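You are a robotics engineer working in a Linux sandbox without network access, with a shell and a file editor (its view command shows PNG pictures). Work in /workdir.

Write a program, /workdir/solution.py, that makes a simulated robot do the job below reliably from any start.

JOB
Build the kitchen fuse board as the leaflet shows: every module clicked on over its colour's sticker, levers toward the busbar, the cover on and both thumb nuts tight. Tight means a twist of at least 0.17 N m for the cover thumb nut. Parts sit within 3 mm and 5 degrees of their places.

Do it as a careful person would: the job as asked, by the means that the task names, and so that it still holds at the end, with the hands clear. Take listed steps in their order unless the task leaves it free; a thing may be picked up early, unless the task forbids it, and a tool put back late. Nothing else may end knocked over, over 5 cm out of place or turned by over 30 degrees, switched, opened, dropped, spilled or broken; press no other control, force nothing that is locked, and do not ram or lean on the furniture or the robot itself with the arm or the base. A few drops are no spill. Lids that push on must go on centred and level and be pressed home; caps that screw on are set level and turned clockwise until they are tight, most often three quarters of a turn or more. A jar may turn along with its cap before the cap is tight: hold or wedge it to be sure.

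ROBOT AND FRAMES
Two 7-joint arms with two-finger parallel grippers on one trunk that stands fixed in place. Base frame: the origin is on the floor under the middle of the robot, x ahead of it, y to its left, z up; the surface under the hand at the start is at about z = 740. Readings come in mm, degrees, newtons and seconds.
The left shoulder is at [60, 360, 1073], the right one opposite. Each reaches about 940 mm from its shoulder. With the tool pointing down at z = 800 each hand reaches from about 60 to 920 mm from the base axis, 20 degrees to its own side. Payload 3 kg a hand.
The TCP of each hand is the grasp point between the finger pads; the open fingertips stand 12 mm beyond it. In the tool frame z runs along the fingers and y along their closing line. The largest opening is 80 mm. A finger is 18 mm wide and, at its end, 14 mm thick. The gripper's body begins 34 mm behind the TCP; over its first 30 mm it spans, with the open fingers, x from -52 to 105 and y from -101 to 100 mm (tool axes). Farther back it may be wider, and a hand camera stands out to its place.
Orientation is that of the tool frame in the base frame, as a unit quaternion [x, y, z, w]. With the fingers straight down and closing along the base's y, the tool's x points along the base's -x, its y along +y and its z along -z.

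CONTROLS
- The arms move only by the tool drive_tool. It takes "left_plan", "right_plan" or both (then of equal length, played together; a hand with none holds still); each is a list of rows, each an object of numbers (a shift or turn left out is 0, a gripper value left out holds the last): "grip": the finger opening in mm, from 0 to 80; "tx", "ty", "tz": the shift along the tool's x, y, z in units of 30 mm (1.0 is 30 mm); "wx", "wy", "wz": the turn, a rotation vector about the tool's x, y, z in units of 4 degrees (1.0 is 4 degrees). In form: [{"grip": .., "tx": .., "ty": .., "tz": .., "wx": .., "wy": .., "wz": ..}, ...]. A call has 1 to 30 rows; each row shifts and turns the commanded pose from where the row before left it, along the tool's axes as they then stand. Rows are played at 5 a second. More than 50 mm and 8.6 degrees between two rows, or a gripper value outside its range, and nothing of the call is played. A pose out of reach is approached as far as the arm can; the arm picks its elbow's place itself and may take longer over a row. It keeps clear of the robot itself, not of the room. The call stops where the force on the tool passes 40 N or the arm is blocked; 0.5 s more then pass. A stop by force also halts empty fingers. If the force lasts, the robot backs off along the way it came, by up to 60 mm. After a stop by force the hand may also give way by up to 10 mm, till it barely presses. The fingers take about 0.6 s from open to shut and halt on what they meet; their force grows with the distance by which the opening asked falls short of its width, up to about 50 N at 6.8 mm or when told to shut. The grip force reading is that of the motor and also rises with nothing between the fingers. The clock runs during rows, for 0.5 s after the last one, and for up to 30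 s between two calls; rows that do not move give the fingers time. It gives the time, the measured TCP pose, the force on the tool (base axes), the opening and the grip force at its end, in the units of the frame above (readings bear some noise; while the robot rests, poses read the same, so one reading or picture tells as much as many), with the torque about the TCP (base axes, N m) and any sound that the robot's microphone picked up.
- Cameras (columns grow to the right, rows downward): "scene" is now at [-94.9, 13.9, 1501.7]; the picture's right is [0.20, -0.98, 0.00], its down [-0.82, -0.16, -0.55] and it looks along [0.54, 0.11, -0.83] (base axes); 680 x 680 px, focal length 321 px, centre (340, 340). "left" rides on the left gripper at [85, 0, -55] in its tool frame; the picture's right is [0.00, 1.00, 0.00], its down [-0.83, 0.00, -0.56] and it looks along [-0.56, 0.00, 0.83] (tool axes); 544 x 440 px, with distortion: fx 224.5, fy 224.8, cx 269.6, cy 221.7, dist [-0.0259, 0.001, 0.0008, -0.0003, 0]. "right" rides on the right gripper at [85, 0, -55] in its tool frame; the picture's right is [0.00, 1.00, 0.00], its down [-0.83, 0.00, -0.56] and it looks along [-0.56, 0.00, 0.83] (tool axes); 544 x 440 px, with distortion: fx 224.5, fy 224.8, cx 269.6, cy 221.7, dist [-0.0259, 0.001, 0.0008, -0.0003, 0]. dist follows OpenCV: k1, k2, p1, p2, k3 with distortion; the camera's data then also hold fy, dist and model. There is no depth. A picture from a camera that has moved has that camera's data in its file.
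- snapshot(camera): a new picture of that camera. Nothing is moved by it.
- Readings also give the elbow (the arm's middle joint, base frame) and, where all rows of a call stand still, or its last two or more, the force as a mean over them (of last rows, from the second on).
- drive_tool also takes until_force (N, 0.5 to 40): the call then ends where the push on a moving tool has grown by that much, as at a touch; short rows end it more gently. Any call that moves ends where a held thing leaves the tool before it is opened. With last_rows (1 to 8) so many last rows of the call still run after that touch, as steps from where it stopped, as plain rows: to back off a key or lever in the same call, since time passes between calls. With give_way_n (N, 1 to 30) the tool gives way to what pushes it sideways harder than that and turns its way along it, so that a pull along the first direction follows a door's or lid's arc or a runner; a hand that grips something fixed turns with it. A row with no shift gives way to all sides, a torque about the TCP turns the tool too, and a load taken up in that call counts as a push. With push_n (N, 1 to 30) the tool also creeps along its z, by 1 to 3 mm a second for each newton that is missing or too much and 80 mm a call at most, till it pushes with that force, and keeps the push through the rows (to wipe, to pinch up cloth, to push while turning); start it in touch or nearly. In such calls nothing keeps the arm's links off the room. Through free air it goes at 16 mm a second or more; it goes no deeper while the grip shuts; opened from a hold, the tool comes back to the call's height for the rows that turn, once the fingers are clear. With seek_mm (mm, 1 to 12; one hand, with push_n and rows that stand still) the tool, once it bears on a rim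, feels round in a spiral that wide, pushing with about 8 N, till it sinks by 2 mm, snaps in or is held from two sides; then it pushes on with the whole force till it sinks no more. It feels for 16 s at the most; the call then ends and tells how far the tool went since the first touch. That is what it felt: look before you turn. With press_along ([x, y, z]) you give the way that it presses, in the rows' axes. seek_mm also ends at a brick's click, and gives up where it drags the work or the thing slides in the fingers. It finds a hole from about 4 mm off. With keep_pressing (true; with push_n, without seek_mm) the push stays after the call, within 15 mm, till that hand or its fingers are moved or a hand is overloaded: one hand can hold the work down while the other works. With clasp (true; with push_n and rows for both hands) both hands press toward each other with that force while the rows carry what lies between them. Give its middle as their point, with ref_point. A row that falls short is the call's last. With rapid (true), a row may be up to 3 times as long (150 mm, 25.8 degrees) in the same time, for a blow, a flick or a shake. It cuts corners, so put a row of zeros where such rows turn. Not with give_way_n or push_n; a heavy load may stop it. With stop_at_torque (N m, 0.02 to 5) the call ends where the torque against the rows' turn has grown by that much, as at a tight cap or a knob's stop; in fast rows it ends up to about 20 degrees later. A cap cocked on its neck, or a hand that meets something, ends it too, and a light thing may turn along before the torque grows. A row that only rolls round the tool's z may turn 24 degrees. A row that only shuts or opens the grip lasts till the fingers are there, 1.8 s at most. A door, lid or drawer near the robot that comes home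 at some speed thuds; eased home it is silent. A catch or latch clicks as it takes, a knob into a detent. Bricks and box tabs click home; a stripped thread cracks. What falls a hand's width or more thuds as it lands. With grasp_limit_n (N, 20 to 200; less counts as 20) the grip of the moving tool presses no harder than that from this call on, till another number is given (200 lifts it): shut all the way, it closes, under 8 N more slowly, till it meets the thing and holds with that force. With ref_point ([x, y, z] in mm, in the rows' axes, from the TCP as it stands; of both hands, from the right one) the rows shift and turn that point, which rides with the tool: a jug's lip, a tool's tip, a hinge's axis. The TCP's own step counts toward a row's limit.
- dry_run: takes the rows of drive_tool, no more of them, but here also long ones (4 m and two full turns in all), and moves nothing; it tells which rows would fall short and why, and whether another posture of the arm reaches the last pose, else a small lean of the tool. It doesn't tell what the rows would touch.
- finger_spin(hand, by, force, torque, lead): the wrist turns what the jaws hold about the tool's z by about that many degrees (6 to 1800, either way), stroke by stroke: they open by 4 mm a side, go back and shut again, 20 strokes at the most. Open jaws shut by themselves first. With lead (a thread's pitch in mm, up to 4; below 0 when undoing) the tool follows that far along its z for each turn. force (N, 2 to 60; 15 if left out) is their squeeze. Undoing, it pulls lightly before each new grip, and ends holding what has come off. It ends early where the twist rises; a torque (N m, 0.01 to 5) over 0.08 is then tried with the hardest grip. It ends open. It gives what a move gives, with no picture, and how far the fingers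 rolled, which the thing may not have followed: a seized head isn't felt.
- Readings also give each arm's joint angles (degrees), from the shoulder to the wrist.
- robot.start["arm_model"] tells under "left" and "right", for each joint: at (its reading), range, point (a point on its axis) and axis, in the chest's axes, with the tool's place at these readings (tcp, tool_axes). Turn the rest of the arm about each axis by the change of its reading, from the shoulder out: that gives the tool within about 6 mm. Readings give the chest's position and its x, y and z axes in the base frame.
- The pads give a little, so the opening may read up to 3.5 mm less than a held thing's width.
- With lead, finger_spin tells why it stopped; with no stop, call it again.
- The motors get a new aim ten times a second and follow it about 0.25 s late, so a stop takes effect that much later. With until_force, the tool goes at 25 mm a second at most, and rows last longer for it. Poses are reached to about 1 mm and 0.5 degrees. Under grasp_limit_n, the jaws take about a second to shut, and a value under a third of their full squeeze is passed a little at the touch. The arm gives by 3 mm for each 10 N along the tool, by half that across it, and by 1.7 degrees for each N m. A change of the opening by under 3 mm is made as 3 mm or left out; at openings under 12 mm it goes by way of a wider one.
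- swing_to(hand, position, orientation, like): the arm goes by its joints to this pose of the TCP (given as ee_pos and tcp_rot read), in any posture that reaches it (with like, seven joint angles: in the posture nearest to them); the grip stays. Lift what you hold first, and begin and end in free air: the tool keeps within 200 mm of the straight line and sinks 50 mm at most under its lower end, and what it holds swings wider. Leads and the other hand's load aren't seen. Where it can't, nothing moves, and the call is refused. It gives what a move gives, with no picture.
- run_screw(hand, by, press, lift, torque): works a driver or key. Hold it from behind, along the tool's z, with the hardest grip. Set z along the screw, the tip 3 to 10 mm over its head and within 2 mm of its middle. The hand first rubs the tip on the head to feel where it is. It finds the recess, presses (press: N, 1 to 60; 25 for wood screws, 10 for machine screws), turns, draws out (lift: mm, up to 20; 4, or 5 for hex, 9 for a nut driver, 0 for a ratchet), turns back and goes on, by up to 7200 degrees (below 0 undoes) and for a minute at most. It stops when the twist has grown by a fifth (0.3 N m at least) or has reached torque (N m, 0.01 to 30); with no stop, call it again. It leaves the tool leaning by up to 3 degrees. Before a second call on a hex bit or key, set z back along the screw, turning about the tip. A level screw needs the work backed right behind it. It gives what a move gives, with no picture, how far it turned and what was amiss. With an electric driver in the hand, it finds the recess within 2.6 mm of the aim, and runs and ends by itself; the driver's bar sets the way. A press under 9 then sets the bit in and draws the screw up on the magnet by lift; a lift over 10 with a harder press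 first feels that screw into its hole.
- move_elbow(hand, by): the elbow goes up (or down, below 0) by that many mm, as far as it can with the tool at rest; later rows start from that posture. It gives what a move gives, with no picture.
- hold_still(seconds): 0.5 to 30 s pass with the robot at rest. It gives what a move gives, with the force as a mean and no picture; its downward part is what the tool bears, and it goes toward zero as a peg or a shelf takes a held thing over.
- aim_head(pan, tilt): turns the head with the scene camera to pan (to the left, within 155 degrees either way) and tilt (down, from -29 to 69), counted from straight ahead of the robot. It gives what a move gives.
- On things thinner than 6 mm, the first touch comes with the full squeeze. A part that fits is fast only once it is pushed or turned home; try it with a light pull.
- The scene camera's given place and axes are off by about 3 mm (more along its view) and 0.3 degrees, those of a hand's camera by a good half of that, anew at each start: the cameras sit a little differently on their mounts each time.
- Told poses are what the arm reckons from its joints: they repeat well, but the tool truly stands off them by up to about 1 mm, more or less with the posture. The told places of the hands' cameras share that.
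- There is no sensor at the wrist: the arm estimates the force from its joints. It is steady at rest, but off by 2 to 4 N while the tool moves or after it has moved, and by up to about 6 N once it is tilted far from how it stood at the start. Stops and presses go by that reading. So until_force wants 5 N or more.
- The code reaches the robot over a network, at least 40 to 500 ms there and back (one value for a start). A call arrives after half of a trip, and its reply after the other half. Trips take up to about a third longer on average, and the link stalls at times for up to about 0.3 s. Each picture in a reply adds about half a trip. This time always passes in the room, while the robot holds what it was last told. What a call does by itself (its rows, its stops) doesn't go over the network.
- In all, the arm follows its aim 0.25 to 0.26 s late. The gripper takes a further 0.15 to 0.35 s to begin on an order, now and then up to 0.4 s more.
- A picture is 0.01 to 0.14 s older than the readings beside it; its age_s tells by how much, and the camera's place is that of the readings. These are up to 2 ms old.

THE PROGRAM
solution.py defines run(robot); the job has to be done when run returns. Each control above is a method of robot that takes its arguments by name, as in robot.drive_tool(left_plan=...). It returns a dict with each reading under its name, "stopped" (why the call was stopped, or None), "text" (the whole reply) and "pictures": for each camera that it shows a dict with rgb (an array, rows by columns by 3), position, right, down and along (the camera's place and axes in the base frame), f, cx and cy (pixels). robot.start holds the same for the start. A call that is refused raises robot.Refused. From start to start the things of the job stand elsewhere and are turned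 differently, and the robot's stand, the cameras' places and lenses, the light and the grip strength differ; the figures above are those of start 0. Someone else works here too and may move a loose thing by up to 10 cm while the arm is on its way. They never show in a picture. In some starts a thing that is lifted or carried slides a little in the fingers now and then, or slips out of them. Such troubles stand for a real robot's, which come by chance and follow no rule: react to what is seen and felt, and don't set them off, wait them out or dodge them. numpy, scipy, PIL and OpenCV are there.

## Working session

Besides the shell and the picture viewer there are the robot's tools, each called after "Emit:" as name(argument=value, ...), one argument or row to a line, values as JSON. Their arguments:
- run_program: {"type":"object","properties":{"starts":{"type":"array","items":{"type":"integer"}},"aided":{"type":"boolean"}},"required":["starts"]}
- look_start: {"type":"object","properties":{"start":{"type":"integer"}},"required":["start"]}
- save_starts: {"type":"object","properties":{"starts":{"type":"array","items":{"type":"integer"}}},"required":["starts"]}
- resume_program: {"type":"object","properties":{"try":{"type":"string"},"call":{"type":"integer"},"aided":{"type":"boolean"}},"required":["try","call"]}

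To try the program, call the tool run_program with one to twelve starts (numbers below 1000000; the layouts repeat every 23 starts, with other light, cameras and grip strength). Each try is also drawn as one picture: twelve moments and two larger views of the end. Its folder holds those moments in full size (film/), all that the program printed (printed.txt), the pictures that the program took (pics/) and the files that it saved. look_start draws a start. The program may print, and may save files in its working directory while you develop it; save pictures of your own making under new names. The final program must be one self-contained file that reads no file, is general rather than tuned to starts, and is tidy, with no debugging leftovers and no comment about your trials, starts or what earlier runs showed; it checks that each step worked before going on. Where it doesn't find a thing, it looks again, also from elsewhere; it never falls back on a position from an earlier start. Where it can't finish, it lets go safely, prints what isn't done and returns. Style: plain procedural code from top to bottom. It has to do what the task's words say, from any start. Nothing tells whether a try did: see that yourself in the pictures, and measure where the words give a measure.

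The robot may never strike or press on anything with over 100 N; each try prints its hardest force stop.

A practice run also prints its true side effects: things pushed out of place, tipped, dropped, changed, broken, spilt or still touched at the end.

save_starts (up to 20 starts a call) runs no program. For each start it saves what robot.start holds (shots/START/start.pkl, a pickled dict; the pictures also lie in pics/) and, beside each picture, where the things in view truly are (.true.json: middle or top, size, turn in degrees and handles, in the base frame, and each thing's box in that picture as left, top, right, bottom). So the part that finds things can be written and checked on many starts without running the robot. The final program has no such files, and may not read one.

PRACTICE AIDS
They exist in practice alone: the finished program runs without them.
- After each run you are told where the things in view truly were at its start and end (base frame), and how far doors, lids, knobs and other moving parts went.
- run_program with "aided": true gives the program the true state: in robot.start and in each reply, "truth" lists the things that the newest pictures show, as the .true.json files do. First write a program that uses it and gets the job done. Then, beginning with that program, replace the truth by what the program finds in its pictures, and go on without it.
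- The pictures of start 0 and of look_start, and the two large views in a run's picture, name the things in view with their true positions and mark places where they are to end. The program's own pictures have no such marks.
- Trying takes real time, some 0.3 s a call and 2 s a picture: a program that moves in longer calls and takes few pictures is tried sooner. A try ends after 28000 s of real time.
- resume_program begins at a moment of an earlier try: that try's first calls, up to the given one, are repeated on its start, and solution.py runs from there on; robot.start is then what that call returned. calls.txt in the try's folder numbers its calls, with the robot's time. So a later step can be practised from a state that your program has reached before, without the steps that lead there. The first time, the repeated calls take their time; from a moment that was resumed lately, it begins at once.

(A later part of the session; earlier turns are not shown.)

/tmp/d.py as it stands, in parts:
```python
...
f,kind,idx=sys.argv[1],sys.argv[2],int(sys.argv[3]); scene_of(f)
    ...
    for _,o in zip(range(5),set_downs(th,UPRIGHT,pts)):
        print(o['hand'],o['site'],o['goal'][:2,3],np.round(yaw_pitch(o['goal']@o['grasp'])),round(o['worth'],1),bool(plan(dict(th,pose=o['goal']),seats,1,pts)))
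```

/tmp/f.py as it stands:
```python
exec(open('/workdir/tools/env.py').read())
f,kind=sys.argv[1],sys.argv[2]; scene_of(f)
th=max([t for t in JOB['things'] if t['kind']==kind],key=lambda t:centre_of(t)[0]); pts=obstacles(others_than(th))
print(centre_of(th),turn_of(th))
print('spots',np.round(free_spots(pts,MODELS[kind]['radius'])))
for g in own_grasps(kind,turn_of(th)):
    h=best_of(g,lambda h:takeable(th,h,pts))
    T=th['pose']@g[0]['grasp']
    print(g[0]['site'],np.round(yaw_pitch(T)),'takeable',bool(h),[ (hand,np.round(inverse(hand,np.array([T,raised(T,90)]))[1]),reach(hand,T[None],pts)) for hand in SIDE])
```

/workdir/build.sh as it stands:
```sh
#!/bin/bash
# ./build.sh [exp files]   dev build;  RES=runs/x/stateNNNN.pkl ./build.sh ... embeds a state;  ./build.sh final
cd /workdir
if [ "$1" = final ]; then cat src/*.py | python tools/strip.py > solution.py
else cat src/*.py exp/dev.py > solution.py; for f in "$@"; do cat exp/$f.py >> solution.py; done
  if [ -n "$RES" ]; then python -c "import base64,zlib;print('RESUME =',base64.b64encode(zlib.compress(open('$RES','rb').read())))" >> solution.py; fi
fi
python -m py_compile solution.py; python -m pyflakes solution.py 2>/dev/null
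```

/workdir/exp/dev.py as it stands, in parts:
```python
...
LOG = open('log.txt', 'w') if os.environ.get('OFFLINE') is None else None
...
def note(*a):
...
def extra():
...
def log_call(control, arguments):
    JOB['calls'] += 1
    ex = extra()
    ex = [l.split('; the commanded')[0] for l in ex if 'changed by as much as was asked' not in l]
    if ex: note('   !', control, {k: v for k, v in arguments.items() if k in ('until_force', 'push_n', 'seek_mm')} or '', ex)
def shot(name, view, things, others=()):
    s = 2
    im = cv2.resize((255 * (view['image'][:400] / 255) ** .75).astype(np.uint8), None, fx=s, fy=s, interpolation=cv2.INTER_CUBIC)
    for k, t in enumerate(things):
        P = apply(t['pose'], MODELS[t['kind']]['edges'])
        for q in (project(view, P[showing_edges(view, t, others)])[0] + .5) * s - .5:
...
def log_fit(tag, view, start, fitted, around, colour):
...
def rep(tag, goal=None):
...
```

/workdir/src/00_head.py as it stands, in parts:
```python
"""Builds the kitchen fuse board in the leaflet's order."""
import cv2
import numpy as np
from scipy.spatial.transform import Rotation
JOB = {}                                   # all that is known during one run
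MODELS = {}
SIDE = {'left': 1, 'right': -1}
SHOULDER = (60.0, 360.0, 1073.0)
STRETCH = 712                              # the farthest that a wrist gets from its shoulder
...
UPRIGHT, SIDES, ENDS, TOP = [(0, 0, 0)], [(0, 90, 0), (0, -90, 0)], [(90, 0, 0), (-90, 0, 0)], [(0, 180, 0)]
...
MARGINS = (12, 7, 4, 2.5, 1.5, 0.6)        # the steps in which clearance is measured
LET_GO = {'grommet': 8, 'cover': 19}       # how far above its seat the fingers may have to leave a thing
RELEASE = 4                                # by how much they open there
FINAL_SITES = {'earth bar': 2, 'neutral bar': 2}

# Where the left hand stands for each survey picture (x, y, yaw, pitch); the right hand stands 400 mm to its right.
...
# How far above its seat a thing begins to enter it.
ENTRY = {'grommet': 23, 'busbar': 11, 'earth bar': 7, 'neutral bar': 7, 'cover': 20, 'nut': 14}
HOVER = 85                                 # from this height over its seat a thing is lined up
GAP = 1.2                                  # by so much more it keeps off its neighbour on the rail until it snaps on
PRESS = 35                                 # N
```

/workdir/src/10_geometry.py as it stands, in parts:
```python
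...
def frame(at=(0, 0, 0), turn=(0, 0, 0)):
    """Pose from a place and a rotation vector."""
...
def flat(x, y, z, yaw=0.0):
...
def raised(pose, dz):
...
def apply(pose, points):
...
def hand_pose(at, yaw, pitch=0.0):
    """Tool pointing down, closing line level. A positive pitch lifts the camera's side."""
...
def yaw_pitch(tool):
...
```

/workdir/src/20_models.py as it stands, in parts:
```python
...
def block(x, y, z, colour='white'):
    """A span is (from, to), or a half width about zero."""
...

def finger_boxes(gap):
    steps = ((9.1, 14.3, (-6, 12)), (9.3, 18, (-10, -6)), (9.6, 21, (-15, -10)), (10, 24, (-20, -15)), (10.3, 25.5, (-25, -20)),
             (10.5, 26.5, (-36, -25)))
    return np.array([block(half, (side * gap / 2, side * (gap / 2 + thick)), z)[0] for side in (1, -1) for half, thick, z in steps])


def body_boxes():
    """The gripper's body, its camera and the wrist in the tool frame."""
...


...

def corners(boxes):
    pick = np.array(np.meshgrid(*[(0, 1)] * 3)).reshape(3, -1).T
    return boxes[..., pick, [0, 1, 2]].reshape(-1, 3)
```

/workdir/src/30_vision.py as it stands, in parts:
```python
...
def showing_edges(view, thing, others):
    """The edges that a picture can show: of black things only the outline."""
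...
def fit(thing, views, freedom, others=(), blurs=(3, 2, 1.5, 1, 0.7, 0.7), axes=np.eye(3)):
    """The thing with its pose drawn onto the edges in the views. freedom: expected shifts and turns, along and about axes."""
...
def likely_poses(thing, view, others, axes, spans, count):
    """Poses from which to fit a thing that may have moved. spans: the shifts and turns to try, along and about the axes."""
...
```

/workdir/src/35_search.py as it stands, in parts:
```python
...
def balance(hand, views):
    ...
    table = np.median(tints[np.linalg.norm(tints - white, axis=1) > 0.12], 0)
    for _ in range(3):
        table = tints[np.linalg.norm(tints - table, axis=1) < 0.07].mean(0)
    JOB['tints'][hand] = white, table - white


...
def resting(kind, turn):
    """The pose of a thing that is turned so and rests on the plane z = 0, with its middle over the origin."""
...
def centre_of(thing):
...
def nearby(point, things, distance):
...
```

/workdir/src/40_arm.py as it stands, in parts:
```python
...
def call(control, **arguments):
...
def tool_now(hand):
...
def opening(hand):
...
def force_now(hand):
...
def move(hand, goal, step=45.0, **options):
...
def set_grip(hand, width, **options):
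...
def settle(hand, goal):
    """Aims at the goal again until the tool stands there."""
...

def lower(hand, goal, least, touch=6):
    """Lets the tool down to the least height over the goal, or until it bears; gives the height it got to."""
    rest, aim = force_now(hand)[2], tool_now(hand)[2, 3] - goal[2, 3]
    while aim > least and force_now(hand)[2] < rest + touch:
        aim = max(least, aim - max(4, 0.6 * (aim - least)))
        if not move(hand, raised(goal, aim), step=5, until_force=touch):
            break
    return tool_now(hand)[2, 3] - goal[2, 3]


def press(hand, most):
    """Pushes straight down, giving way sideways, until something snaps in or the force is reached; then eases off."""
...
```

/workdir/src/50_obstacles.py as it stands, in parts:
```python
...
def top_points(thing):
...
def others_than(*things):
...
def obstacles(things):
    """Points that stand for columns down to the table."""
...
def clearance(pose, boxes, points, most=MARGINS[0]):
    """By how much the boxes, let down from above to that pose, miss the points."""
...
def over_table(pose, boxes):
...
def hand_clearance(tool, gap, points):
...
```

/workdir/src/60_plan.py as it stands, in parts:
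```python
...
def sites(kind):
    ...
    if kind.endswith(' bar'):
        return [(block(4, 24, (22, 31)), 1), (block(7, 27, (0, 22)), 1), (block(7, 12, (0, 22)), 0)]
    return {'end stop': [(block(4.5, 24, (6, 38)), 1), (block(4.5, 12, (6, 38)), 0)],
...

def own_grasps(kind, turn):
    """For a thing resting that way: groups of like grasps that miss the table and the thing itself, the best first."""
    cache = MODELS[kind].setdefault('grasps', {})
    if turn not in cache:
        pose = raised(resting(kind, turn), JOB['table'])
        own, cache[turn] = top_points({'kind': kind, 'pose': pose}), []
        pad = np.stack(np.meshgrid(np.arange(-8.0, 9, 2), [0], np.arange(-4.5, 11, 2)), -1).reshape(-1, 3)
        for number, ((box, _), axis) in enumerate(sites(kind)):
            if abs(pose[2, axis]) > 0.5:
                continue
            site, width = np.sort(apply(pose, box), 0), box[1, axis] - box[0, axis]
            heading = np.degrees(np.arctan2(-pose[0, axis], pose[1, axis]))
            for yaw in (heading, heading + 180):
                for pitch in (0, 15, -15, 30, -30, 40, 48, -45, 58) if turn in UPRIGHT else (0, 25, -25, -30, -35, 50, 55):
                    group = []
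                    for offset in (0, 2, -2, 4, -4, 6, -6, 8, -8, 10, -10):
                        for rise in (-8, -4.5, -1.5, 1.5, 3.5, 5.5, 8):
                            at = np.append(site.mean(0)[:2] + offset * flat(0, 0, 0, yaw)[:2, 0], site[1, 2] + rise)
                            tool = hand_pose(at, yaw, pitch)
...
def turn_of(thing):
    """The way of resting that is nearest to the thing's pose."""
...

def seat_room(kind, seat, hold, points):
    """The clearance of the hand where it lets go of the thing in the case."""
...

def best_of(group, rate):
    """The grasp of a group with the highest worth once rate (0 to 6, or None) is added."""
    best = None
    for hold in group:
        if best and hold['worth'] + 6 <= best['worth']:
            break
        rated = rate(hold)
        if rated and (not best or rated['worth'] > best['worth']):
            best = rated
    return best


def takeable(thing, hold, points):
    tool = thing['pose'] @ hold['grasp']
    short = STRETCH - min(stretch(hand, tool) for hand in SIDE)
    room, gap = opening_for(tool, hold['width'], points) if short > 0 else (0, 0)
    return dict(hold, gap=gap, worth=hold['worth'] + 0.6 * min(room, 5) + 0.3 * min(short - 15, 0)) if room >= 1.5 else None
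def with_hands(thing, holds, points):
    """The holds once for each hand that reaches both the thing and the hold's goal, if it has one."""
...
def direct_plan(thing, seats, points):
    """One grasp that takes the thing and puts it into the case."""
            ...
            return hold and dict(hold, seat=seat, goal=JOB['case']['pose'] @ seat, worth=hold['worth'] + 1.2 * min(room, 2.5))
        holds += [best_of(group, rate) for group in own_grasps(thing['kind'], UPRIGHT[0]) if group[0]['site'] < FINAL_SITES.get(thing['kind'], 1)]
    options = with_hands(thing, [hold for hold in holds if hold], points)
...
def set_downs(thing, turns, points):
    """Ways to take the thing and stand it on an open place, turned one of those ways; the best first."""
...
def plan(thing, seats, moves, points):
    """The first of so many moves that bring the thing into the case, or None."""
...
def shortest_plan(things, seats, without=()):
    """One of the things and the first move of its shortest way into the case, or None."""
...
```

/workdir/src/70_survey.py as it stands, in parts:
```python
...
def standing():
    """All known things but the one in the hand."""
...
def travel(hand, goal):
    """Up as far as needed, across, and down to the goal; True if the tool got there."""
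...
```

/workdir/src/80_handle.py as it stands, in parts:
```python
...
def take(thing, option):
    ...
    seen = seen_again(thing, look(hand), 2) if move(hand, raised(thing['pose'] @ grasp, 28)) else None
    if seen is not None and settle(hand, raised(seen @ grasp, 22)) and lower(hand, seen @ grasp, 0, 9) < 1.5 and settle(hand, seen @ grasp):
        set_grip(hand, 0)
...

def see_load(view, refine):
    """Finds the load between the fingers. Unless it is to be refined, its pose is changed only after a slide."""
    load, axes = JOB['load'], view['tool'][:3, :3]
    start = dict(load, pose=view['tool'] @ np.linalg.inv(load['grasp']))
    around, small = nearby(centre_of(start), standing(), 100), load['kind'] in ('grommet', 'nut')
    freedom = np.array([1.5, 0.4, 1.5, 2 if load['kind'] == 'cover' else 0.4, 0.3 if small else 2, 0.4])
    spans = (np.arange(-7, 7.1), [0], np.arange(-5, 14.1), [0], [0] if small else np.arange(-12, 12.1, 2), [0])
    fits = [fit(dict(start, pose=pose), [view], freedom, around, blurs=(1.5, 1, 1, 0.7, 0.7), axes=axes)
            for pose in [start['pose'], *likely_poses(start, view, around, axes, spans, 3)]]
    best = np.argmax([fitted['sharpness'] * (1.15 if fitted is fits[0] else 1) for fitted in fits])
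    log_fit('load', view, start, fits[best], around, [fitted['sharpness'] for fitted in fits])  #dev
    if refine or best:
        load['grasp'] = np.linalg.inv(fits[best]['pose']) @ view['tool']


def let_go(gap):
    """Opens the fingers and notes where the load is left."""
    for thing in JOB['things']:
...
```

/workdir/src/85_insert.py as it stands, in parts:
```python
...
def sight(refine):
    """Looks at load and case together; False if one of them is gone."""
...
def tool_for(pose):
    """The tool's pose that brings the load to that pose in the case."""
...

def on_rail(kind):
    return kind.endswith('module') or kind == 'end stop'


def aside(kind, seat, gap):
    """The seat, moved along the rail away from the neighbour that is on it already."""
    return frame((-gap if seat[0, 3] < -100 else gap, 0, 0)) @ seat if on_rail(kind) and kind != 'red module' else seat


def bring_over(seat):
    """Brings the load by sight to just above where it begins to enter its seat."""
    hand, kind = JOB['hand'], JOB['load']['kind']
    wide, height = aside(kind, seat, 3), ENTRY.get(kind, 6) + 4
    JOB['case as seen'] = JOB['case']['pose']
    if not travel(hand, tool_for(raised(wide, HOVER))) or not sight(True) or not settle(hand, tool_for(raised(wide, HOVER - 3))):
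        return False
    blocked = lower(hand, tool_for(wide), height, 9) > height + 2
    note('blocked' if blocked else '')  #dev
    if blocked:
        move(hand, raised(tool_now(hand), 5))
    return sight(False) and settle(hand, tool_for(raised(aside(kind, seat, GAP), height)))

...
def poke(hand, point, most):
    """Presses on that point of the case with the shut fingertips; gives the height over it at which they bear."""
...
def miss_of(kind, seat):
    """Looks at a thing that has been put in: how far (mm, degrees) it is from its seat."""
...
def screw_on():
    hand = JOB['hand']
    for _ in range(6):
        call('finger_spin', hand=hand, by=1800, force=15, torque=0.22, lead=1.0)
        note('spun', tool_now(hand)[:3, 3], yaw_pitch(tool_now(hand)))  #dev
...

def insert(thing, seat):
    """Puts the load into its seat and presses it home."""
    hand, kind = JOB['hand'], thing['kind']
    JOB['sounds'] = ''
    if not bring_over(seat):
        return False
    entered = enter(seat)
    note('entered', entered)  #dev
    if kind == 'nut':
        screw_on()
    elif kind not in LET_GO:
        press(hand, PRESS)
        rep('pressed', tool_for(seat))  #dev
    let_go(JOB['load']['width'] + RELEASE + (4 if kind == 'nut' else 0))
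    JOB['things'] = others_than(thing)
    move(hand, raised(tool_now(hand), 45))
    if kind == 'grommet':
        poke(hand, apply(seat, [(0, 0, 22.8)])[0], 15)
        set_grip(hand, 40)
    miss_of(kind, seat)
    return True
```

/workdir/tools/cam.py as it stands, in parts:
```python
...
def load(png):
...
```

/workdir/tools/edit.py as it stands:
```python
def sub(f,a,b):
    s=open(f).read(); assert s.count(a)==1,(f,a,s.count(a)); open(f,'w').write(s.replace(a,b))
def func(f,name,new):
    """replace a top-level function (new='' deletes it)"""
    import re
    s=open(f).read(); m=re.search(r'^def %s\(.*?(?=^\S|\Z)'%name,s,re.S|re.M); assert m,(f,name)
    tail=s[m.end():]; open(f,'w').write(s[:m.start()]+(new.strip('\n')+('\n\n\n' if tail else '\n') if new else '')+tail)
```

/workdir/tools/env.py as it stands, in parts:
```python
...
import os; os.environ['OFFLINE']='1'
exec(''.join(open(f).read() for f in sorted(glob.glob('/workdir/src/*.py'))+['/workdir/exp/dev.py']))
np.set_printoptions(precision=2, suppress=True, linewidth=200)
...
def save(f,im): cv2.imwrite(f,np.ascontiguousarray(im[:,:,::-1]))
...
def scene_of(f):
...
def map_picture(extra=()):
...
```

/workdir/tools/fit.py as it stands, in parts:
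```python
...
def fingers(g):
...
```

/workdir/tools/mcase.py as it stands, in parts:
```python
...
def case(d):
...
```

```bash
cd /workdir && export OMP_NUM_THREADS=1 && python - <<'E'
exec(open('/workdir/tools/edit.py').read())
sub('exp/dev.py',"""    JOB['calls'] += 1
    ex = extra()
""","""    JOB['calls'] += 1
    ex = extra()
    if LOG:
        h = JOB['hand']; t = tool_now(h); C = JOB['case']['pose'] if JOB.get('case') else np.eye(4)
        with open('trace.txt', 'a') as f:
            f.write('%d %s %s %s %s F %s T %s op %s %s %s\\n' % (JOB['calls'], control[:5], h[0], (np.linalg.inv(C) @ t)[:3, 3], np.round(yaw_pitch(t), 1), force_now(h) @ C[:3, :3],
                    (100 * np.array(JOB['reply'][h + '_wrist_torque']) @ C[:3, :3]).round(), opening(h), 'STOP' if JOB['reply']['stopped'] else '', [l for l in ex if l.startswith('heard')] or ''))
""")
sub('src/00_head.py',"LET_GO = {'grommet': 8, 'cover': 19}       # how far above its seat the fingers may have to leave a thing","LET_GO = {'cover': 19}                     # how far above its seat the fingers have to leave a thing")
sub('src/00_head.py',"FINAL_SITES = {'earth bar': 2, 'neutral bar': 2}\n","")
sub('src/00_head.py',"PRESS = 35                                 # N","PRESS = 45                                 # N")
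sub('src/60_plan.py',"[(block(4, 24, (22, 31)), 1), (block(7, 27, (0, 22)), 1),","[(block(7, 27, (0, 22)), 1),")
sub('src/60_plan.py',"group[0]['site'] < FINAL_SITES.get(thing['kind'], 1)]","group[0]['site'] == 0]")
sub('src/60_plan.py',"(0, 15, -15, 30, -30, 40, 48, -45, 58)","(0, 15, -15, 27, -27, 37, -37, 48, -45, 58)")
func('src/60_plan.py','seat_room','''def on_rail(kind):
    return kind.endswith('module') or kind == 'end stop'


def aside(kind, seat, gap):
    """The seat, moved along the rail away from the neighbour that is on it already."""
    gap = min(gap, 1.0) * np.sign(seat[0, 3]) if kind == 'end stop' else gap * (on_rail(kind) and kind != 'red module')
    return frame((gap, 0, 0)) @ seat


def seat_room(kind, seat, hold, points):
    """The clearance of the hand where it brings the thing into the case and where it lets go."""
    before, after = (raised(JOB['case']['pose'] @ aside(kind, seat, gap), LET_GO.get(kind, 0)) @ hold['grasp'] for gap in (GAP, 0))
    if abs(after[2, 1]) > 0.3 or abs(yaw_pitch(after)[1]) > (1 if kind in ('nut', 'cover') else 38):
        return 0
    return min(hand_clearance(tool, hold['width'] + slack, points) for tool, slack in ((before, 0), (after, 0), (after, RELEASE)))
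''')
func('src/85_insert.py','on_rail','')
func('src/85_insert.py','aside','')
E
python /tmp/d.py runs/014_start29 'earth bar' 0 | cut -c1-600;python /tmp/d.py runs/014_start29 'end stop' 0 | cut -c1-500 | head -2; python /tmp/d.py runs/014_start29 'end stop' 1 | cut -c1-500 | head -2;  python /tmp/d.py runs/014_start29 'grommet' 0 | cut -c1-500 | head -2; python -c "
import json
for t in json.load(open('/workdir/shots/0/pics/000_scene.true.json'))['things']:
    if 'cover' in t['name'] or 'case' in t['name']: print(t)"
```

```text
[334.52 -12.88 747.15]
seat rooms [(0, 0, 0, [0, 0]), (0, 0, 15, [0, 0]), (0, 0, -15, [0, 0]), (0, 0, 27, [0, 0.6]), (0, 0, -27, [0, 0]), (0, 0, 37, [1.5, 1.5]), (0, 0, -37, [0, 0]), (0, 180, 0, [0, 0]), (0, 180, 15, [0, 0]), (0, 180, -15, [0, 0]), (0, 180, 27, [0.6, 0]), (0, 180, -27, [0, 0]), (0, 180, 37, [1.5, 1.5]), (0, 180, -37, [0, 0])]
left 0 [445.  282.5] [-30.  55.] 18.0 True
left 0 [445.  282.5] [60. 55.] 18.0 True
left 0 [320. 270.] [-0. 55.] 16.9 True
left 0 [445.  282.5] [120.  55.] 15.9 True
left 0 [260.  247.5] [-60.  55.] 15.1 True
[826.29 189.9  759.08]
seat rooms [(0, 0, 0, [0.6, 0.6]), (0, 0, 15, [0, 1.5]), (0, 0, -15, [1.5, 0]), (0, 0, 27, [0, 0.6]), (0, 0, -27, [0.6, 0]), (0, 0, 37, [0, 0.6]), (0, 0, -37, [0.6, 0]), (0, 180, 0, [0.6, 0.6]), (0, 180, 15, [1.5, 0]), (0, 180, -15, [0, 1.5]), (0, 180, 27, [0.6, 0]), (0, 180, -27, [0, 0.6]), (0, 180, 37, [0.6, 0]), (0, 180, -37, [0, 0.6])]
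[826.29 189.9  759.08]
seat rooms [(0, 0, 0, [0.6, 0.6]), (0, 0, 15, [1.5, 0]), (0, 0, -15, [0, 1.5]), (0, 0, 27, [0.6, 0]), (0, 0, -27, [0, 0.6]), (0, 0, 37, [0.6, 0]), (0, 0, -37, [0, 0.6]), (0, 180, 0, [0.6, 0.6]), (0, 180, 15, [0, 1.5]), (0, 180, -15, [1.5, 0]), (0, 180, 27, [0, 0.6]), (0, 180, -27, [0.6, 0]), (0, 180, 37, [0, 0.6]), (0, 180, -37, [0.6, 0])]
[410.57   3.24 750.86]
seat rooms [(0, -90, 0, [4, 4]), (0, -90, 15, [4, 0]), (0, -90, -15, [4, 4]), (0, -90, 27, [4, 0]), (0, -90, -27, [0, 4]), (0, -90, 37, [4, 0]), (0, -90, -37, [0, 0]), (0, 90, 0, [4, 4]), (0, 90, 15, [0, 4]), (0, 90, -15, [4, 4]), (0, 90, 27, [0, 4]), (0, 90, -27, [4, 0]), (0, 90, 37, [0, 4]), (0, 90, -37, [0, 0])]
{'name': 'fuse board case', 'centre': [552.0, 125.0, 776.0], 'size': [250.0, 160.0, 72.0], 'yaw': 177.0, 'tilt': 0, 'foot_top_z': [740.0, 812.0], 'box': [307, 260, 379, 337]}
{'name': 'fuse board cover', 'centre': [571.0, -58.0, 754.0], 'size': [250.0, 160.0, 28.0], 'yaw': -180.0, 'tilt': 0, 'foot_top_z': [740.0, 768.0], 'box': [374, 265, 435, 341]}
```

```bash
cd /workdir && export OMP_NUM_THREADS=1 && python - <<'E'
exec(open('/workdir/tools/edit.py').read())
func('src/80_handle.py','see_load','''def see_load(view, refine):
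    """Finds the load between the fingers. Unless it is to be refined, its pose is changed only after a slide."""
    load, axes = JOB['load'], view['tool'][:3, :3]
    start = dict(load, pose=view['tool'] @ np.linalg.inv(load['grasp']))
    around, small = nearby(centre_of(start), standing(), 100), load['kind'] in ('grommet', 'nut')
    if showing_edges(view, start, around).sum() < 0.6 * showing_edges(view, start, []).sum():
        return
    freedom = np.array([1.5, 0.4, 1.5, 2 if load['kind'] == 'cover' else 0.3, 0.3 if small else 0.6, 0.3])
    spans = (np.arange(-9, 9.1), [0], np.arange(-3, 15.1), [0], [0] if small else np.arange(-10, 10.1, 2), [0])
    tries = [(start['pose'], freedom * [0.7, 1, 0.7, 1, 0.3, 0.5]), *((pose, freedom) for pose in likely_poses(start, view, around, axes, spans, 3))]
    fits = [fit(dict(start, pose=pose), [view], free, around, blurs=(1.5, 1, 1, 0.7, 0.7), axes=axes) for pose, free in tries]
    merits = [fitted['sharpness'] * min(fitted['samples'], fits[0]['samples']) for fitted in fits]
    best = np.argmax(merits * np.r_[1.15, np.ones(len(fits) - 1)])
    log_fit('load', view, start, fits[best], around, [fitted['sharpness'] for fitted in fits])  #dev
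    if refine or best:
        load['grasp'] = np.linalg.inv(fits[best]['pose']) @ view['tool']
''')
func('src/40_arm.py','settle','''def settle(hand, goal, within=0.7):
    """Aims at the goal again until the tool stands there."""
    for _ in range(4):
        if not move(hand, goal):
            return False
        if np.linalg.norm(tool_now(hand)[:3, 3] - goal[:3, 3]) < within:
            break
    return True
''')
func('src/40_arm.py','lower','''def lower(hand, goal, least, touch=6):
    """Lets the tool down to the least height over the goal, or until it bears; gives the height it got to."""
    rest, aim = force_now(hand)[2], tool_now(hand)[2, 3] - goal[2, 3]
    while aim > least and force_now(hand)[2] < rest + touch:
        step = max(4, 0.6 * (aim - least))
        aim = max(least, aim - step)
        if not move(hand, raised(goal, aim), step=min(5, step / 2), until_force=touch):
            break
    return tool_now(hand)[2, 3] - goal[2, 3]
''')
sub('src/80_handle.py',"settle(hand, raised(seen @ grasp, 22)) and","settle(hand, raised(seen @ grasp, 22), 1) and")
func('src/85_insert.py','bring_over','''def bring_over(seat):
    """Brings the load by sight to just above where it begins to enter its seat."""
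    hand, kind = JOB['hand'], JOB['load']['kind']
    wide, height = aside(kind, seat, 3), ENTRY.get(kind, 6) + 4
    JOB['case as seen'] = JOB['case']['pose']
    if not travel(hand, tool_for(raised(wide, HOVER))) or not sight(True) or not settle(hand, tool_for(raised(wide, HOVER - 3)), 1):
        return False
    if lower(hand, tool_for(wide), height, 9) > height + 2:
        note('blocked')  #dev
        move(hand, raised(tool_now(hand), 5))
    return sight(False) and settle(hand, tool_for(raised(wide, height)), 0.4)
''')
func('src/85_insert.py','enter','''def enter_rail(seat):
    """Lets the load down astride the rail, then slides it up to its place; True if it got there."""
    hand, kind = JOB['hand'], JOB['load']['kind']
    for shift in (0, 0.8, -0.8, 1.6, -1.6, 2.4, -2.4):
        beside = frame((0, shift, 0)) @ seat
        goal = tool_for(aside(kind, beside, 3))
        if shift:
            settle(hand, raised(goal, 9), 0.4)
        height = lower(hand, goal, 1.5)
        rep('lowered %.1f' % shift, goal)  #dev
        if height < 3.5:
            goal = tool_for(aside(kind, seat, GAP))
            along = JOB['case']['pose'][:3, 0]
            return move(hand, frame(along * (along @ (goal - tool_now(hand))[:3, 3])) @ tool_now(hand), step=1)
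    return False


def enter_socket(seat):
    """Lets the load down into its seat, feeling for it if need be; True if it went in."""
    hand, kind = JOB['hand'], JOB['load']['kind']
    goal, lowest = tool_for(seat), LET_GO.get(kind, 0)
    inside = (lowest + ENTRY[kind]) / 2
    height = lower(hand, goal, lowest)
    rep('lowered', goal)  #dev
    if height > inside and kind != 'cover':
        down = (-tool_now(hand)[2, :3]).tolist()
        call('drive_tool', **{hand + '_plan': [{}] * 3}, push_n=9, seek_mm=3, press_along=down)
        height = tool_now(hand)[2, 3] - goal[2, 3]
        rep('sought', goal)  #dev
    return height <= inside or kind in ('cover', 'nut')
''')
func('src/85_insert.py','insert','''def insert(thing, seat):
    """Puts the load into its seat and presses it home."""
    hand, kind = JOB['hand'], thing['kind']
    for _ in range(3):
        JOB['sounds'] = ''
        if not bring_over(seat):
            return False
        if enter_rail(seat) if on_rail(kind) else enter_socket(seat):
            if kind == 'nut':
                screw_on()
            elif kind != 'cover':
                press(hand, PRESS)
                rep('pressed', tool_for(seat))  #dev
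            if 'snap' in JOB['sounds'] or not (on_rail(kind) or kind.endswith(' bar')):
                break
        note('FAILED')  #dev
        move(hand, raised(tool_now(hand), HOVER))
    else:
        return False
    let_go(JOB['load']['width'] + RELEASE + (4 if kind == 'nut' else 0))
    JOB['things'] = others_than(thing)
    move(hand, raised(tool_now(hand), 45))
    miss_of(kind, seat)
    return True
''')
sub('src/85_insert.py',"for _ in range(6):\n        call('finger_spin'","for _ in range(3):\n        call('finger_spin'")
sub('src/00_head.py',"'neutral bar': 7,","'neutral bar': 8,")
sub('src/00_head.py',"'earth bar': 7,","'earth bar': 8,")
E
./build.sh; (python tools/tplan.py q runs/014_start24 runs/014_start25 runs/014_start26 & python tools/tplan.py q runs/016_start36 runs/014_start27 runs/014_start28 > /tmp/o33; wait; cat /tmp/o33)
```

```text
24 total 131 moves 29 clearing for []
25 total 93 moves 29 clearing for []
26 total 128 moves 30 clearing for []
Still running in the background as job /tmp/bash_jobs.1000/2486c4043c89 (pid 4645).
```

```bash
cat /tmp/o33; ps aux | grep tplan | head -3; uptime
```

```text
agent     4674  0.0  0.0   4320  2652 ?        S    16:58   0:00 grep tplan
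 16:58:38 up  3:51,  0 users,  load average: 1.02, 1.25, 0.93
```

```bash
cd /workdir; which py-spy; sleep 45; cat /tmp/o33; kill -INT 4654; sleep 2; cat /tmp/o33; cat /tmp/bash_jobs.1000/2486c4043c89/stderr | tail -30
```

```text
36  purple module 15.0s NO PLAN
36 total 149 moves 28 clearing for []
Traceback (most recent call last):
  File "/workdir/tools/tplan.py", line 8, in <module>
    c=next_move(kind,seats)
  File "<string>", line 1204, in next_move
  File "<string>", line 1179, in shortest_plan
  File "<string>", line 1171, in plan
  File "<string>", line 1171, in plan
  File "<string>", line 1168, in plan
  File "<string>", line 1128, in direct_plan
  File "<string>", line 1093, in best_of
  File "<string>", line 1125, in rate
  File "<string>", line 1084, in seat_room
  File "<string>", line 1084, in <genexpr>
  File "<string>", line 957, in hand_clearance
  File "<string>", line 945, in clearance
  File "<string>", line 251, in crosses
  File "<string>", line 251, in <genexpr>
KeyboardInterruptwhich: no py-spy in (/usr/local/sbin:/usr/local/bin:/usr/sbin:/usr/bin:/sbin:/bin)
```

```bash
cd /workdir && export OMP_NUM_THREADS=1 && python - <<'E'
exec(open('/workdir/tools/edit.py').read())
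func('src/60_plan.py','direct_plan','''def direct_plan(thing, task):
    """One grasp that takes the thing and puts it into the case."""
    if turn_of(thing) not in UPRIGHT:
        return None
    holds, rooms, points = [], task['rooms'], task['points']
    for seat in task['seats']:
        def rate(hold):
            key = id(seat), id(hold)
            if key not in rooms:
                rooms[key] = seat_room(thing['kind'], seat, hold, points)
            hold = rooms[key] and takeable(thing, hold, points)
            return hold and dict(hold, seat=seat, goal=JOB['case']['pose'] @ seat, worth=hold['worth'] + 1.2 * min(rooms[key], 2.5))
        holds += [best_of(group, rate) for group in own_grasps(thing['kind'], UPRIGHT[0]) if group[0]['site'] == 0]
    options = with_hands(thing, [hold for hold in holds if hold], points)
    return options[0] if options else None
''')
func('src/60_plan.py','plan','''def plan(thing, task, moves):
    """The first of so many moves that bring the thing into the case, or None."""
    if moves == 1:
        return direct_plan(thing, task)
    turns = UPRIGHT if moves == 2 else [turn for turn in SIDES + ENDS if turn == turn_of(thing) or turn_of(thing) not in SIDES]
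    for _, option in zip(range(12 if moves == 2 else 6), set_downs(thing, turns, task['points'])):
        if plan(dict(thing, pose=option['goal']), task, moves - 1):
            return option
    return None
''')
func('src/60_plan.py','shortest_plan','''def shortest_plan(things, seats, without=()):
    """One of the things and the first move of its shortest way into the case, or None."""
    tasks = [{'seats': seats, 'points': obstacles(others_than(thing, *without)), 'rooms': {}} for thing in things]
    for moves in (1, 2, 3):
        options = [(thing, plan(thing, task, moves)) for thing, task in zip(things, tasks)]
        options = [entry for entry in options if entry[1]]
        if options:
            return max(options, key=lambda entry: entry[1]['worth'])
    return None
''')
E
sed -i "s/bool(plan(dict(th,pose=o\['goal'\]),seats,1,pts))/bool(plan(dict(th,pose=o['goal']),{'seats':seats,'points':pts,'rooms':{}},1))/" /tmp/d.py; cp /tmp/d.py tools/d.py
(timeout 250 python -u tools/tplan.py v runs/014_start27 | head -8 | cut -c1-250 & python /tmp/f.py runs/016_start36 'purple module' | grep -v "array(\[-1., -1.\]), array(\[-1\]))\]"| cut -c1-200 > /tmp/o33; wait; cat /tmp/o33)
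```

```text
27  grommet       151.6s CLEAR red module l s0 [ 0  0 64] y163 p0>y0 p0 g14 w25 @757,287 | NO PLAN
27  grommet       50.4s NO PLAN
27  grommet       22.8s NO PLAN
27  busbar        2.8s r s0 [-1  4 28] y97 p15>y-179 p15 g8 w18
27  neutral bar   7.3s r s0 [-10   0  21] y-96 p-35>y90 p55 g14 w17 @260,-162 | l s0 [ 0  0 24] y-90 p0>y-89 p0 g14 w19
[905.33 -33.98 778.44] (0, 0, 0)
spots [[ 270. -202.  102.]
 [ 270. -262.  100.]
 [ 722.  340.  112.]
 [ 792.  340.  118.]
 [ 270. -322.  100.]
 [ 535.  245.   80.]
 [ 548.  338.   93.]
 [ 322.  215.   71.]
 [ 662.  340.   73.]]
0 [165.  58.] takeable False [('left', array([-1., -1.]), array([-1])), ('right', array([-1., 10.]), array([-1]))]
```

```bash
cd /workdir && export OMP_NUM_THREADS=1 && python - <<'E'
exec(open('/workdir/tools/edit.py').read())
sub('src/60_plan.py',"for offset in (0, 2, -2, 4, -4, 6, -6, 8, -8, 10, -10):","for offset in range(-16, 17, 2):")
E
cat tools/why.py; python tools/d.py runs/014_start27 grommet 0 | cut -c1-420
```

```text
exec(open('/workdir/tools/env.py').read())
f,kind=sys.argv[1],sys.argv[2]; scene_of(f); want=int(sys.argv[3]) if len(sys.argv)>3 else 0
for k,seats in steps():
    if k==kind and want==0: break
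    if k==kind: want-=1
    c=[t for t in JOB['things'] if t['kind']==k and 'seat' not in t]
    if c: c[0]['seat']=1; c[0]['pose']=JOB['case']['pose']@seats[0]
for th in [t for t in JOB['things'] if t['kind']==kind and 'seat' not in t]:
    pts=obstacles(others_than(th)); print(kind,centre_of(th),turn_of(th),[(t['kind'],centre_of(t)[:2].round()) for t in nearby(centre_of(th),others_than(th),70)])
    for g in own_grasps(kind,turn_of(th)):
        h=best_of(g,lambda h:takeable(th,h,pts)); t=th['pose']@g[0]['grasp']
        s='site %d n%d y%d p%d'%(g[0]['site'],len(g),*np.round(yaw_pitch(t)))
        if not h: print(' ',s,'no room: body',clearance(t,body_boxes(),pts),'strangers',clearance(t,body_boxes(),JOB['strangers']),'fingers',clearance(t,finger_boxes(g[0]['width']+6),pts)); continue
        t=th['pose']@h['grasp']; print(' ',s,'gap',h['gap'],'reach',[(round(reach(x,t[None],pts)[0]),round(inverse(x,t[None])[1][0])) for x in SIDE], 'seat',[seat_room(kind,s_,h,pts) for s_ in seats] if turn_of(th) in UPRIGHT else '')
    save('view/a.png',cv2.resize(map_picture([centre_of(th)[:2]]),None,fx=2,fy=2,interpolation=0))
[ 294.41 -185.22  751.01]
seat rooms [(0, -90, 0, [0, 0]), (0, -90, 15, [0, 0]), (0, -90, -15, [0, 0]), (0, -90, 27, [0, 0]), (0, -90, -27, [0, 0]), (0, -90, 37, [0, 0]), (0, -90, -37, [0, 0]), (0, 90, 0, [0, 0]), (0, 90, 15, [0, 0]), (0, 90, -15, [0, 0]), (0, 90, 27, [0, 0]), (0, 90, -27, [0, 0]), (0, 90, 37, [0, 0]), (0, 90, -37, [0, 0])]
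left 1 [762.5 325. ] [-150.   15.] 23.1 False
left 1 [762.5 325. ] [-90.  15.] 23.1 False
left 1 [762.5 325. ] [-30.  15.] 23.1 False
left 1 [762.5 325. ] [30. 15.] 23.1 False
left 1 [762.5 325. ] [90. 15.] 23.1 False
[361.58 225.92 751.69]
seat rooms [(0, -90, 0, [0, 0]), (0, -90, 15, [0, 0]), (0, -90, -15, [0, 0]), (0, -90, 27, [0, 0]), (0, -90, -27, [0, 0]), (0, -90, 37, [0, 0]), (0, -90, -37, [0, 0]), (0, 90, 0, [0, 0]), (0, 90, 15, [0, 0]), (0, 90, -15, [0, 0]), (0, 90, 27, [0, 0]), (0, 90, -27, [0, 0]), (0, 90, 37, [0, 0]), (0, 90, -37, [0, 0])]
right 0 [375. -10.] [-150.   -0.] 23.8 False
right 0 [375. -10.] [-150.   -0.] 23.8 False
right 0 [375. -10.] [90. -0.] 23.8 False
right 0 [375. -10.] [90. -0.] 23.8 False
right 0 [390.  50.] [150.  -0.] 22.9 False
[428.76 263.69 751.75]
seat rooms [(0, -90, 0, [0, 0]), (0, -90, 15, [0, 0]), (0, -90, -15, [0, 0]), (0, -90, 27, [0, 0]), (0, -90, -27, [0, 0]), (0, -90, 37, [0, 0]), (0, -90, -37, [0, 0]), (0, 90, 0, [0, 0]), (0, 90, 15, [0, 0]), (0, 90, -15, [0, 0]), (0, 90, 27, [0, 0]), (0, 90, -27, [0, 0]), (0, 90, 37, [0, 0]), (0, 90, -37, [0, 0])]
right 0 [375. -10.] [-150.   -0.] 23.8 False
right 0 [375. -10.] [-0. -0.] 23.8 False
right 0 [375. -10.] [90. -0.] 23.8 False
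right 0 [375. -10.] [90. 15.] 23.4 False
right 0 [390.  50.] [150.  -0.] 22.9 False
```

```bash
cd /workdir && export OMP_NUM_THREADS=1 && cat > /tmp/h.py <<'E'
exec(open('/workdir/tools/env.py').read())
scene_of('runs/014_start27')
C=JOB['case']['pose']; print(C)
L=apply(np.linalg.inv(C),JOB['strangers']); m=(abs(L[:,0])<200)&(abs(L[:,1])<220); print(m.sum(), L[m][::8].round()[:30].tolist())
for t in JOB['things']: print(t['kind'],apply(np.linalg.inv(C),[centre_of(t)]).round(),end='; ')
save('view/a.png',cv2.resize(map_picture(),None,fx=1.5,fy=1.5,interpolation=0))
E
python /tmp/h.py
```

```text
[[ -1.     0.02  -0.   565.48]
 [ -0.02  -1.    -0.    21.37]
 [ -0.    -0.     1.   740.19]
 [  0.     0.     0.     1.  ]]
0 []
cover [[ -2. 178.  14.]]; case [[-0.  0. 36.]]; yellow module [[257. -48.  18.]]; purple module [[-332.  145.   36.]]; pink module [[-174.  165.   36.]]; red module [[264. 115.  37.]]; blue module [[169. 185.  37.]]; green module [[-180.   13.   36.]]; orange module [[-111. -159.   36.]]; earth bar [[ 295. -207.    7.]]; busbar [[331. -30.  14.]]; neutral bar [[ 241. -126.    8.]]; white module [[  -1. -222.    8.]]; end stop [[-250. -158.   19.]]; dark module [[-226.   31.   36.]]; end stop [[-271.   82.   18.]]; grommet [[274. 202.  11.]]; grommet [[ 201. -208.   11.]]; grommet [[ 133. -244.   11.]]; nut [[175. 103.   8.]]; nut [[  99. -150.    8.]]; 
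```

```bash
cd /workdir && export OMP_NUM_THREADS=1 && python - <<'E'
exec(open('/workdir/tools/edit.py').read())
sub('src/00_head.py',"LET_GO = {'cover': 19}                     # how far above its seat the fingers have to leave a thing","LET_GO = {'grommet': 8, 'cover': 19}       # how far above its seat the fingers may have to leave a thing")
sub('src/85_insert.py',"elif kind != 'cover':","elif kind not in LET_GO:")
sub('src/85_insert.py',"    miss_of(kind, seat)\n    return True","""    if kind == 'grommet':
        poke(hand, apply(seat, [(0, 0, 22.8)])[0], 33)
        set_grip(hand, 40)
    miss_of(kind, seat)
    return True""")
E
./build.sh; (timeout 280 python -u tools/tplan.py q runs/014_start27 runs/014_start28 | cut -c1-250 & timeout 280 python -u tools/tplan.py q runs/016_start36 runs/010_start33 | cut -c1-300 > /tmp/o33; wait; cat /tmp/o33)
```

```text
27 total 175 moves 26 clearing for []
36  purple module 21.2s NO PLAN
36 total 211 moves 28 clearing for []
```

```bash
cd /workdir && export OMP_NUM_THREADS=1 && timeout 500 python -m cProfile -o /tmp/prof tools/tplan.py q runs/014_start29 && python - <<'E'
import pstats
pstats.Stats('/tmp/prof').sort_stats('cumtime').print_stats(26)
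E
```

```text
29 total 196 moves 30 clearing for []
Mon Dec 28 17:18:10 2026    /tmp/prof

         101792481 function calls (101734732 primitive calls) in 196.827 seconds

   Ordered by: cumulative time
   List reduced from 2286 to 26 due to restriction <26>

   ncalls  tottime  percall  cumtime  percall filename:lineno(function)
    379/1    0.082    0.000  196.832  196.832 {built-in method builtins.exec}
        1    0.003    0.003  196.832  196.832 tools/tplan.py:1(<module>)
       30    0.005    0.000  190.024    6.334 <string>:1204(next_move)
       30    0.001    0.000  190.019    6.334 <string>:1178(shortest_plan)
    63/48    0.003    0.000  189.991    3.958 <string>:1167(plan)
       45    0.007    0.000  168.638    3.748 <string>:1118(direct_plan)
   225981   28.632    0.000  127.886    0.001 <string>:937(clearance)
     3685    0.080    0.000  127.494    0.035 <string>:1087(best_of)
    79889    0.219    0.000  116.904    0.001 <string>:1124(rate)
   115918    0.318    0.000  116.051    0.001 <string>:955(hand_clearance)
    78515    0.303    0.000   94.906    0.001 <string>:1079(seat_room)
250758/207743    0.155    0.000   88.927    0.000 {built-in method builtins.min}
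   112196    0.120    0.000   87.967    0.001 <string>:1084(<genexpr>)
   745715   21.345    0.000   67.907    0.000 <string>:246(crosses)
       92    2.189    0.024   52.613    0.572 <string>:1011(own_grasps)
  6711435   34.020    0.000   39.014    0.000 <string>:251(<genexpr>)
    16417    0.122    0.000   29.259    0.002 <string>:1099(takeable)
    11966    0.090    0.000   28.289    0.002 <string>:1058(opening_for)
   389283    3.219    0.000   23.813    0.000 <string>:260(corners)
       33    0.040    0.001   21.348    0.647 <string>:1135(set_downs)
  3884707    7.645    0.000   17.257    0.000 <string>:101(block)
   194387    2.407    0.000   13.360    0.000 <string>:233(finger_boxes)
  1736879   11.359    0.000   11.359    0.000 {method 'reduce' of 'numpy.ufunc' objects}
   163302    0.294    0.000   10.987    0.000 <string>:951(over_table)
```

```bash
cd /workdir && export OMP_NUM_THREADS=1 && python - <<'E'
exec(open('/workdir/tools/edit.py').read())
sub('src/00_head.py',"import cv2\n","from functools import lru_cache\n\nimport cv2\n")
sub('src/20_models.py',"def finger_boxes(gap):","@lru_cache(maxsize=200)\ndef finger_boxes(gap):")
sub('src/20_models.py',"def body_boxes():","@lru_cache\ndef body_boxes():")
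func('src/20_models.py','corners','''def corners(boxes):
    return boxes[..., np.arange(8)[:, None] >> [0, 1, 2] & 1, [0, 1, 2]].reshape(-1, 3)
''')
func('src/60_plan.py','own_grasps','''def own_grasps(kind, turn):
    """For a thing resting that way: groups of like grasps that miss the table and the thing itself, the best first."""
    key = MODELS[kind]['boxes'].tobytes(), turn
    if key not in GRASPS:
        pose = raised(resting(kind, turn), JOB['table'])
        own, GRASPS[key] = top_points({'kind': kind, 'pose': pose}), []
        for number, ((box, _), axis) in enumerate(sites(kind)):
            site, width = np.sort(apply(pose, box), 0), box[1, axis] - box[0, axis]
            heading = np.degrees(np.arctan2(-pose[0, axis], pose[1, axis]))
            for yaw in (heading, heading + 180) if abs(pose[2, axis]) < 0.5 else ():
                for pitch in (0, 15, -15, 27, -27, 37, -37, 48, -45, 58) if turn in UPRIGHT else (0, 25, -25, -30, -35, 50, 55):
                    group = [{'worth': worth - number, 'grasp': np.linalg.inv(pose) @ tool, 'width': width, 'site': number}
                             for worth, tool in tools_at(site, yaw, pitch)
                             if clearance(tool, np.concatenate([finger_boxes(width + 5), body_boxes()]), own, 0.6)]
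                    for spin in (0, 30, 60, 90, 120, 150) if kind == 'nut' and turn in UPRIGHT else (0,):
                        GRASPS[key] += [[dict(hold, grasp=flat(0, 0, 0, spin) @ hold['grasp']) for hold in group]] if group else []
    return GRASPS[key]
''')
sub('src/60_plan.py',"def own_grasps(kind, turn):",'''def tools_at(site, yaw, pitch):
    """Tool poses that bring the pads onto the site and miss the table, each with its worth, the best first."""
    pad = np.stack(np.meshgrid(np.arange(-8.0, 9, 2), [0], np.arange(-4.5, 11, 2)), -1).reshape(-1, 3)
    middle, found = hand_pose((*site.mean(0)[:2], site[1, 2]), yaw, pitch), []
    lowest = max(2.3 - over_table(middle, finger_boxes(0)), 3 - over_table(middle, body_boxes()))
    for offset in range(-10, 17 if pitch > 40 else 11, 2):
        for rise in (-8, -4.5, -1.5, 1.5, 3.5, 5.5, 8):
            tool = middle.copy()
            tool[:3, 3] += offset * np.cos(np.radians(yaw)), offset * np.sin(np.radians(yaw)), rise
            touch = apply(tool, pad)
            area = 4.0 * ((touch > site[0]) & (touch < site[1])).all(1).sum()
            if area >= 28 and rise > lowest:
                found.append((10 * min(1, area / 130) ** 0.5 - 0.2 * abs(offset) - 0.05 * abs(rise) - 0.05 * abs(pitch), tool))
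    return sorted(found, key=lambda entry: -entry[0])


def own_grasps(kind, turn):''')
sub('src/00_head.py',"MODELS = {}\n","MODELS = {}\nGRASPS = {}\n")
func('src/60_plan.py','best_of','''def best_of(group, rate):
    """The grasp of a group with the highest worth once rate (0 to 6, or None) is added."""
    best = None
    for hold in group:
        if best and hold['worth'] + 6 <= best['worth']:
            break
        rated = rate(hold)
        if rated and (not best or rated['worth'] > best['worth']):
            best = rated
    return best


def around(points, centre):
    """Those of the points that a hand at the centre may meet."""
    return points[np.hypot(*(points[:, :2] - centre[:2]).T) < 175]
''')
sub('src/60_plan.py',"""    holds, rooms, points = [], task['rooms'], task['points']
    for seat in task['seats']:
""","""    holds, rooms, points = [], task['rooms'], task['points']
    for seat in task['seats']:
        there, here = around(points, (JOB['case']['pose'] @ seat)[:3, 3]), around(points, centre_of(thing))

""")
sub('src/60_plan.py',"seat_room(thing['kind'], seat, hold, points)\n            hold = rooms[key] and takeable(thing, hold, points)","seat_room(thing['kind'], seat, hold, there)\n            hold = rooms[key] and takeable(thing, hold, here)")
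sub('src/60_plan.py',"< 175]","< 175 + extra]")
sub('src/60_plan.py',"def around(points, centre):","def around(points, centre, extra):")
sub('src/60_plan.py',"around(points, (JOB['case']['pose'] @ seat)[:3, 3]), around(points, centre_of(thing))","(around(points, centre, MODELS[thing['kind']]['radius']) for centre in ((JOB['case']['pose'] @ seat)[:3, 3], centre_of(thing)))")
E
python - <<'E'
exec(open('/workdir/tools/env.py').read())
T=hand_pose((0,0,0),0,50); print(T[:3,2], T[:3,0])
E
timeout 500 python -m cProfile -o /tmp/prof tools/tplan.py q runs/014_start29 && python - <<'E' | tail -22 | cut -c1-120
import pstats
pstats.Stats('/tmp/prof').sort_stats('cumtime').print_stats(18)
E
```

```text
[-0.77  0.   -0.64] [-0.64  0.    0.77]
29 total 101 moves 30 clearing for []

   ncalls  tottime  percall  cumtime  percall filename:lineno(function)
    379/1    0.049    0.000  102.082  102.082 {built-in method builtins.exec}
        1    0.003    0.003  102.082  102.082 tools/tplan.py:1(<module>)
       30    0.004    0.000   95.118    3.171 <string>:1218(next_move)
       30    0.001    0.000   95.114    3.170 <string>:1192(shortest_plan)
    63/48    0.006    0.000   95.089    1.981 <string>:1181(plan)
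       45    0.008    0.000   83.554    1.857 <string>:1130(direct_plan)
     3685    0.063    0.000   76.689    0.021 <string>:1094(best_of)
   159351   13.684    0.000   75.723    0.000 <string>:941(clearance)
    73425    0.169    0.000   69.892    0.001 <string>:1138(rate)
    94652    0.205    0.000   69.363    0.001 <string>:959(hand_clearance)
    72157    0.236    0.000   58.460    0.001 <string>:1086(seat_room)
186934/151372    0.117    0.000   53.416    0.000 {built-in method builtins.min}
    93308    0.082    0.000   52.740    0.001 <string>:1091(<genexpr>)
   587619   15.436    0.000   49.766    0.000 <string>:251(crosses)
  5288571   25.303    0.000   28.950    0.000 <string>:256(<genexpr>)
    12944    0.074    0.000   17.434    0.001 <string>:1111(takeable)
     9586    0.055    0.000   16.757    0.002 <string>:1065(opening_for)
       33    0.043    0.001   11.524    0.349 <string>:1149(set_downs)
```

```bash
cd /workdir && ./build.sh && free -m | head -2
```

```text
(no output)
```

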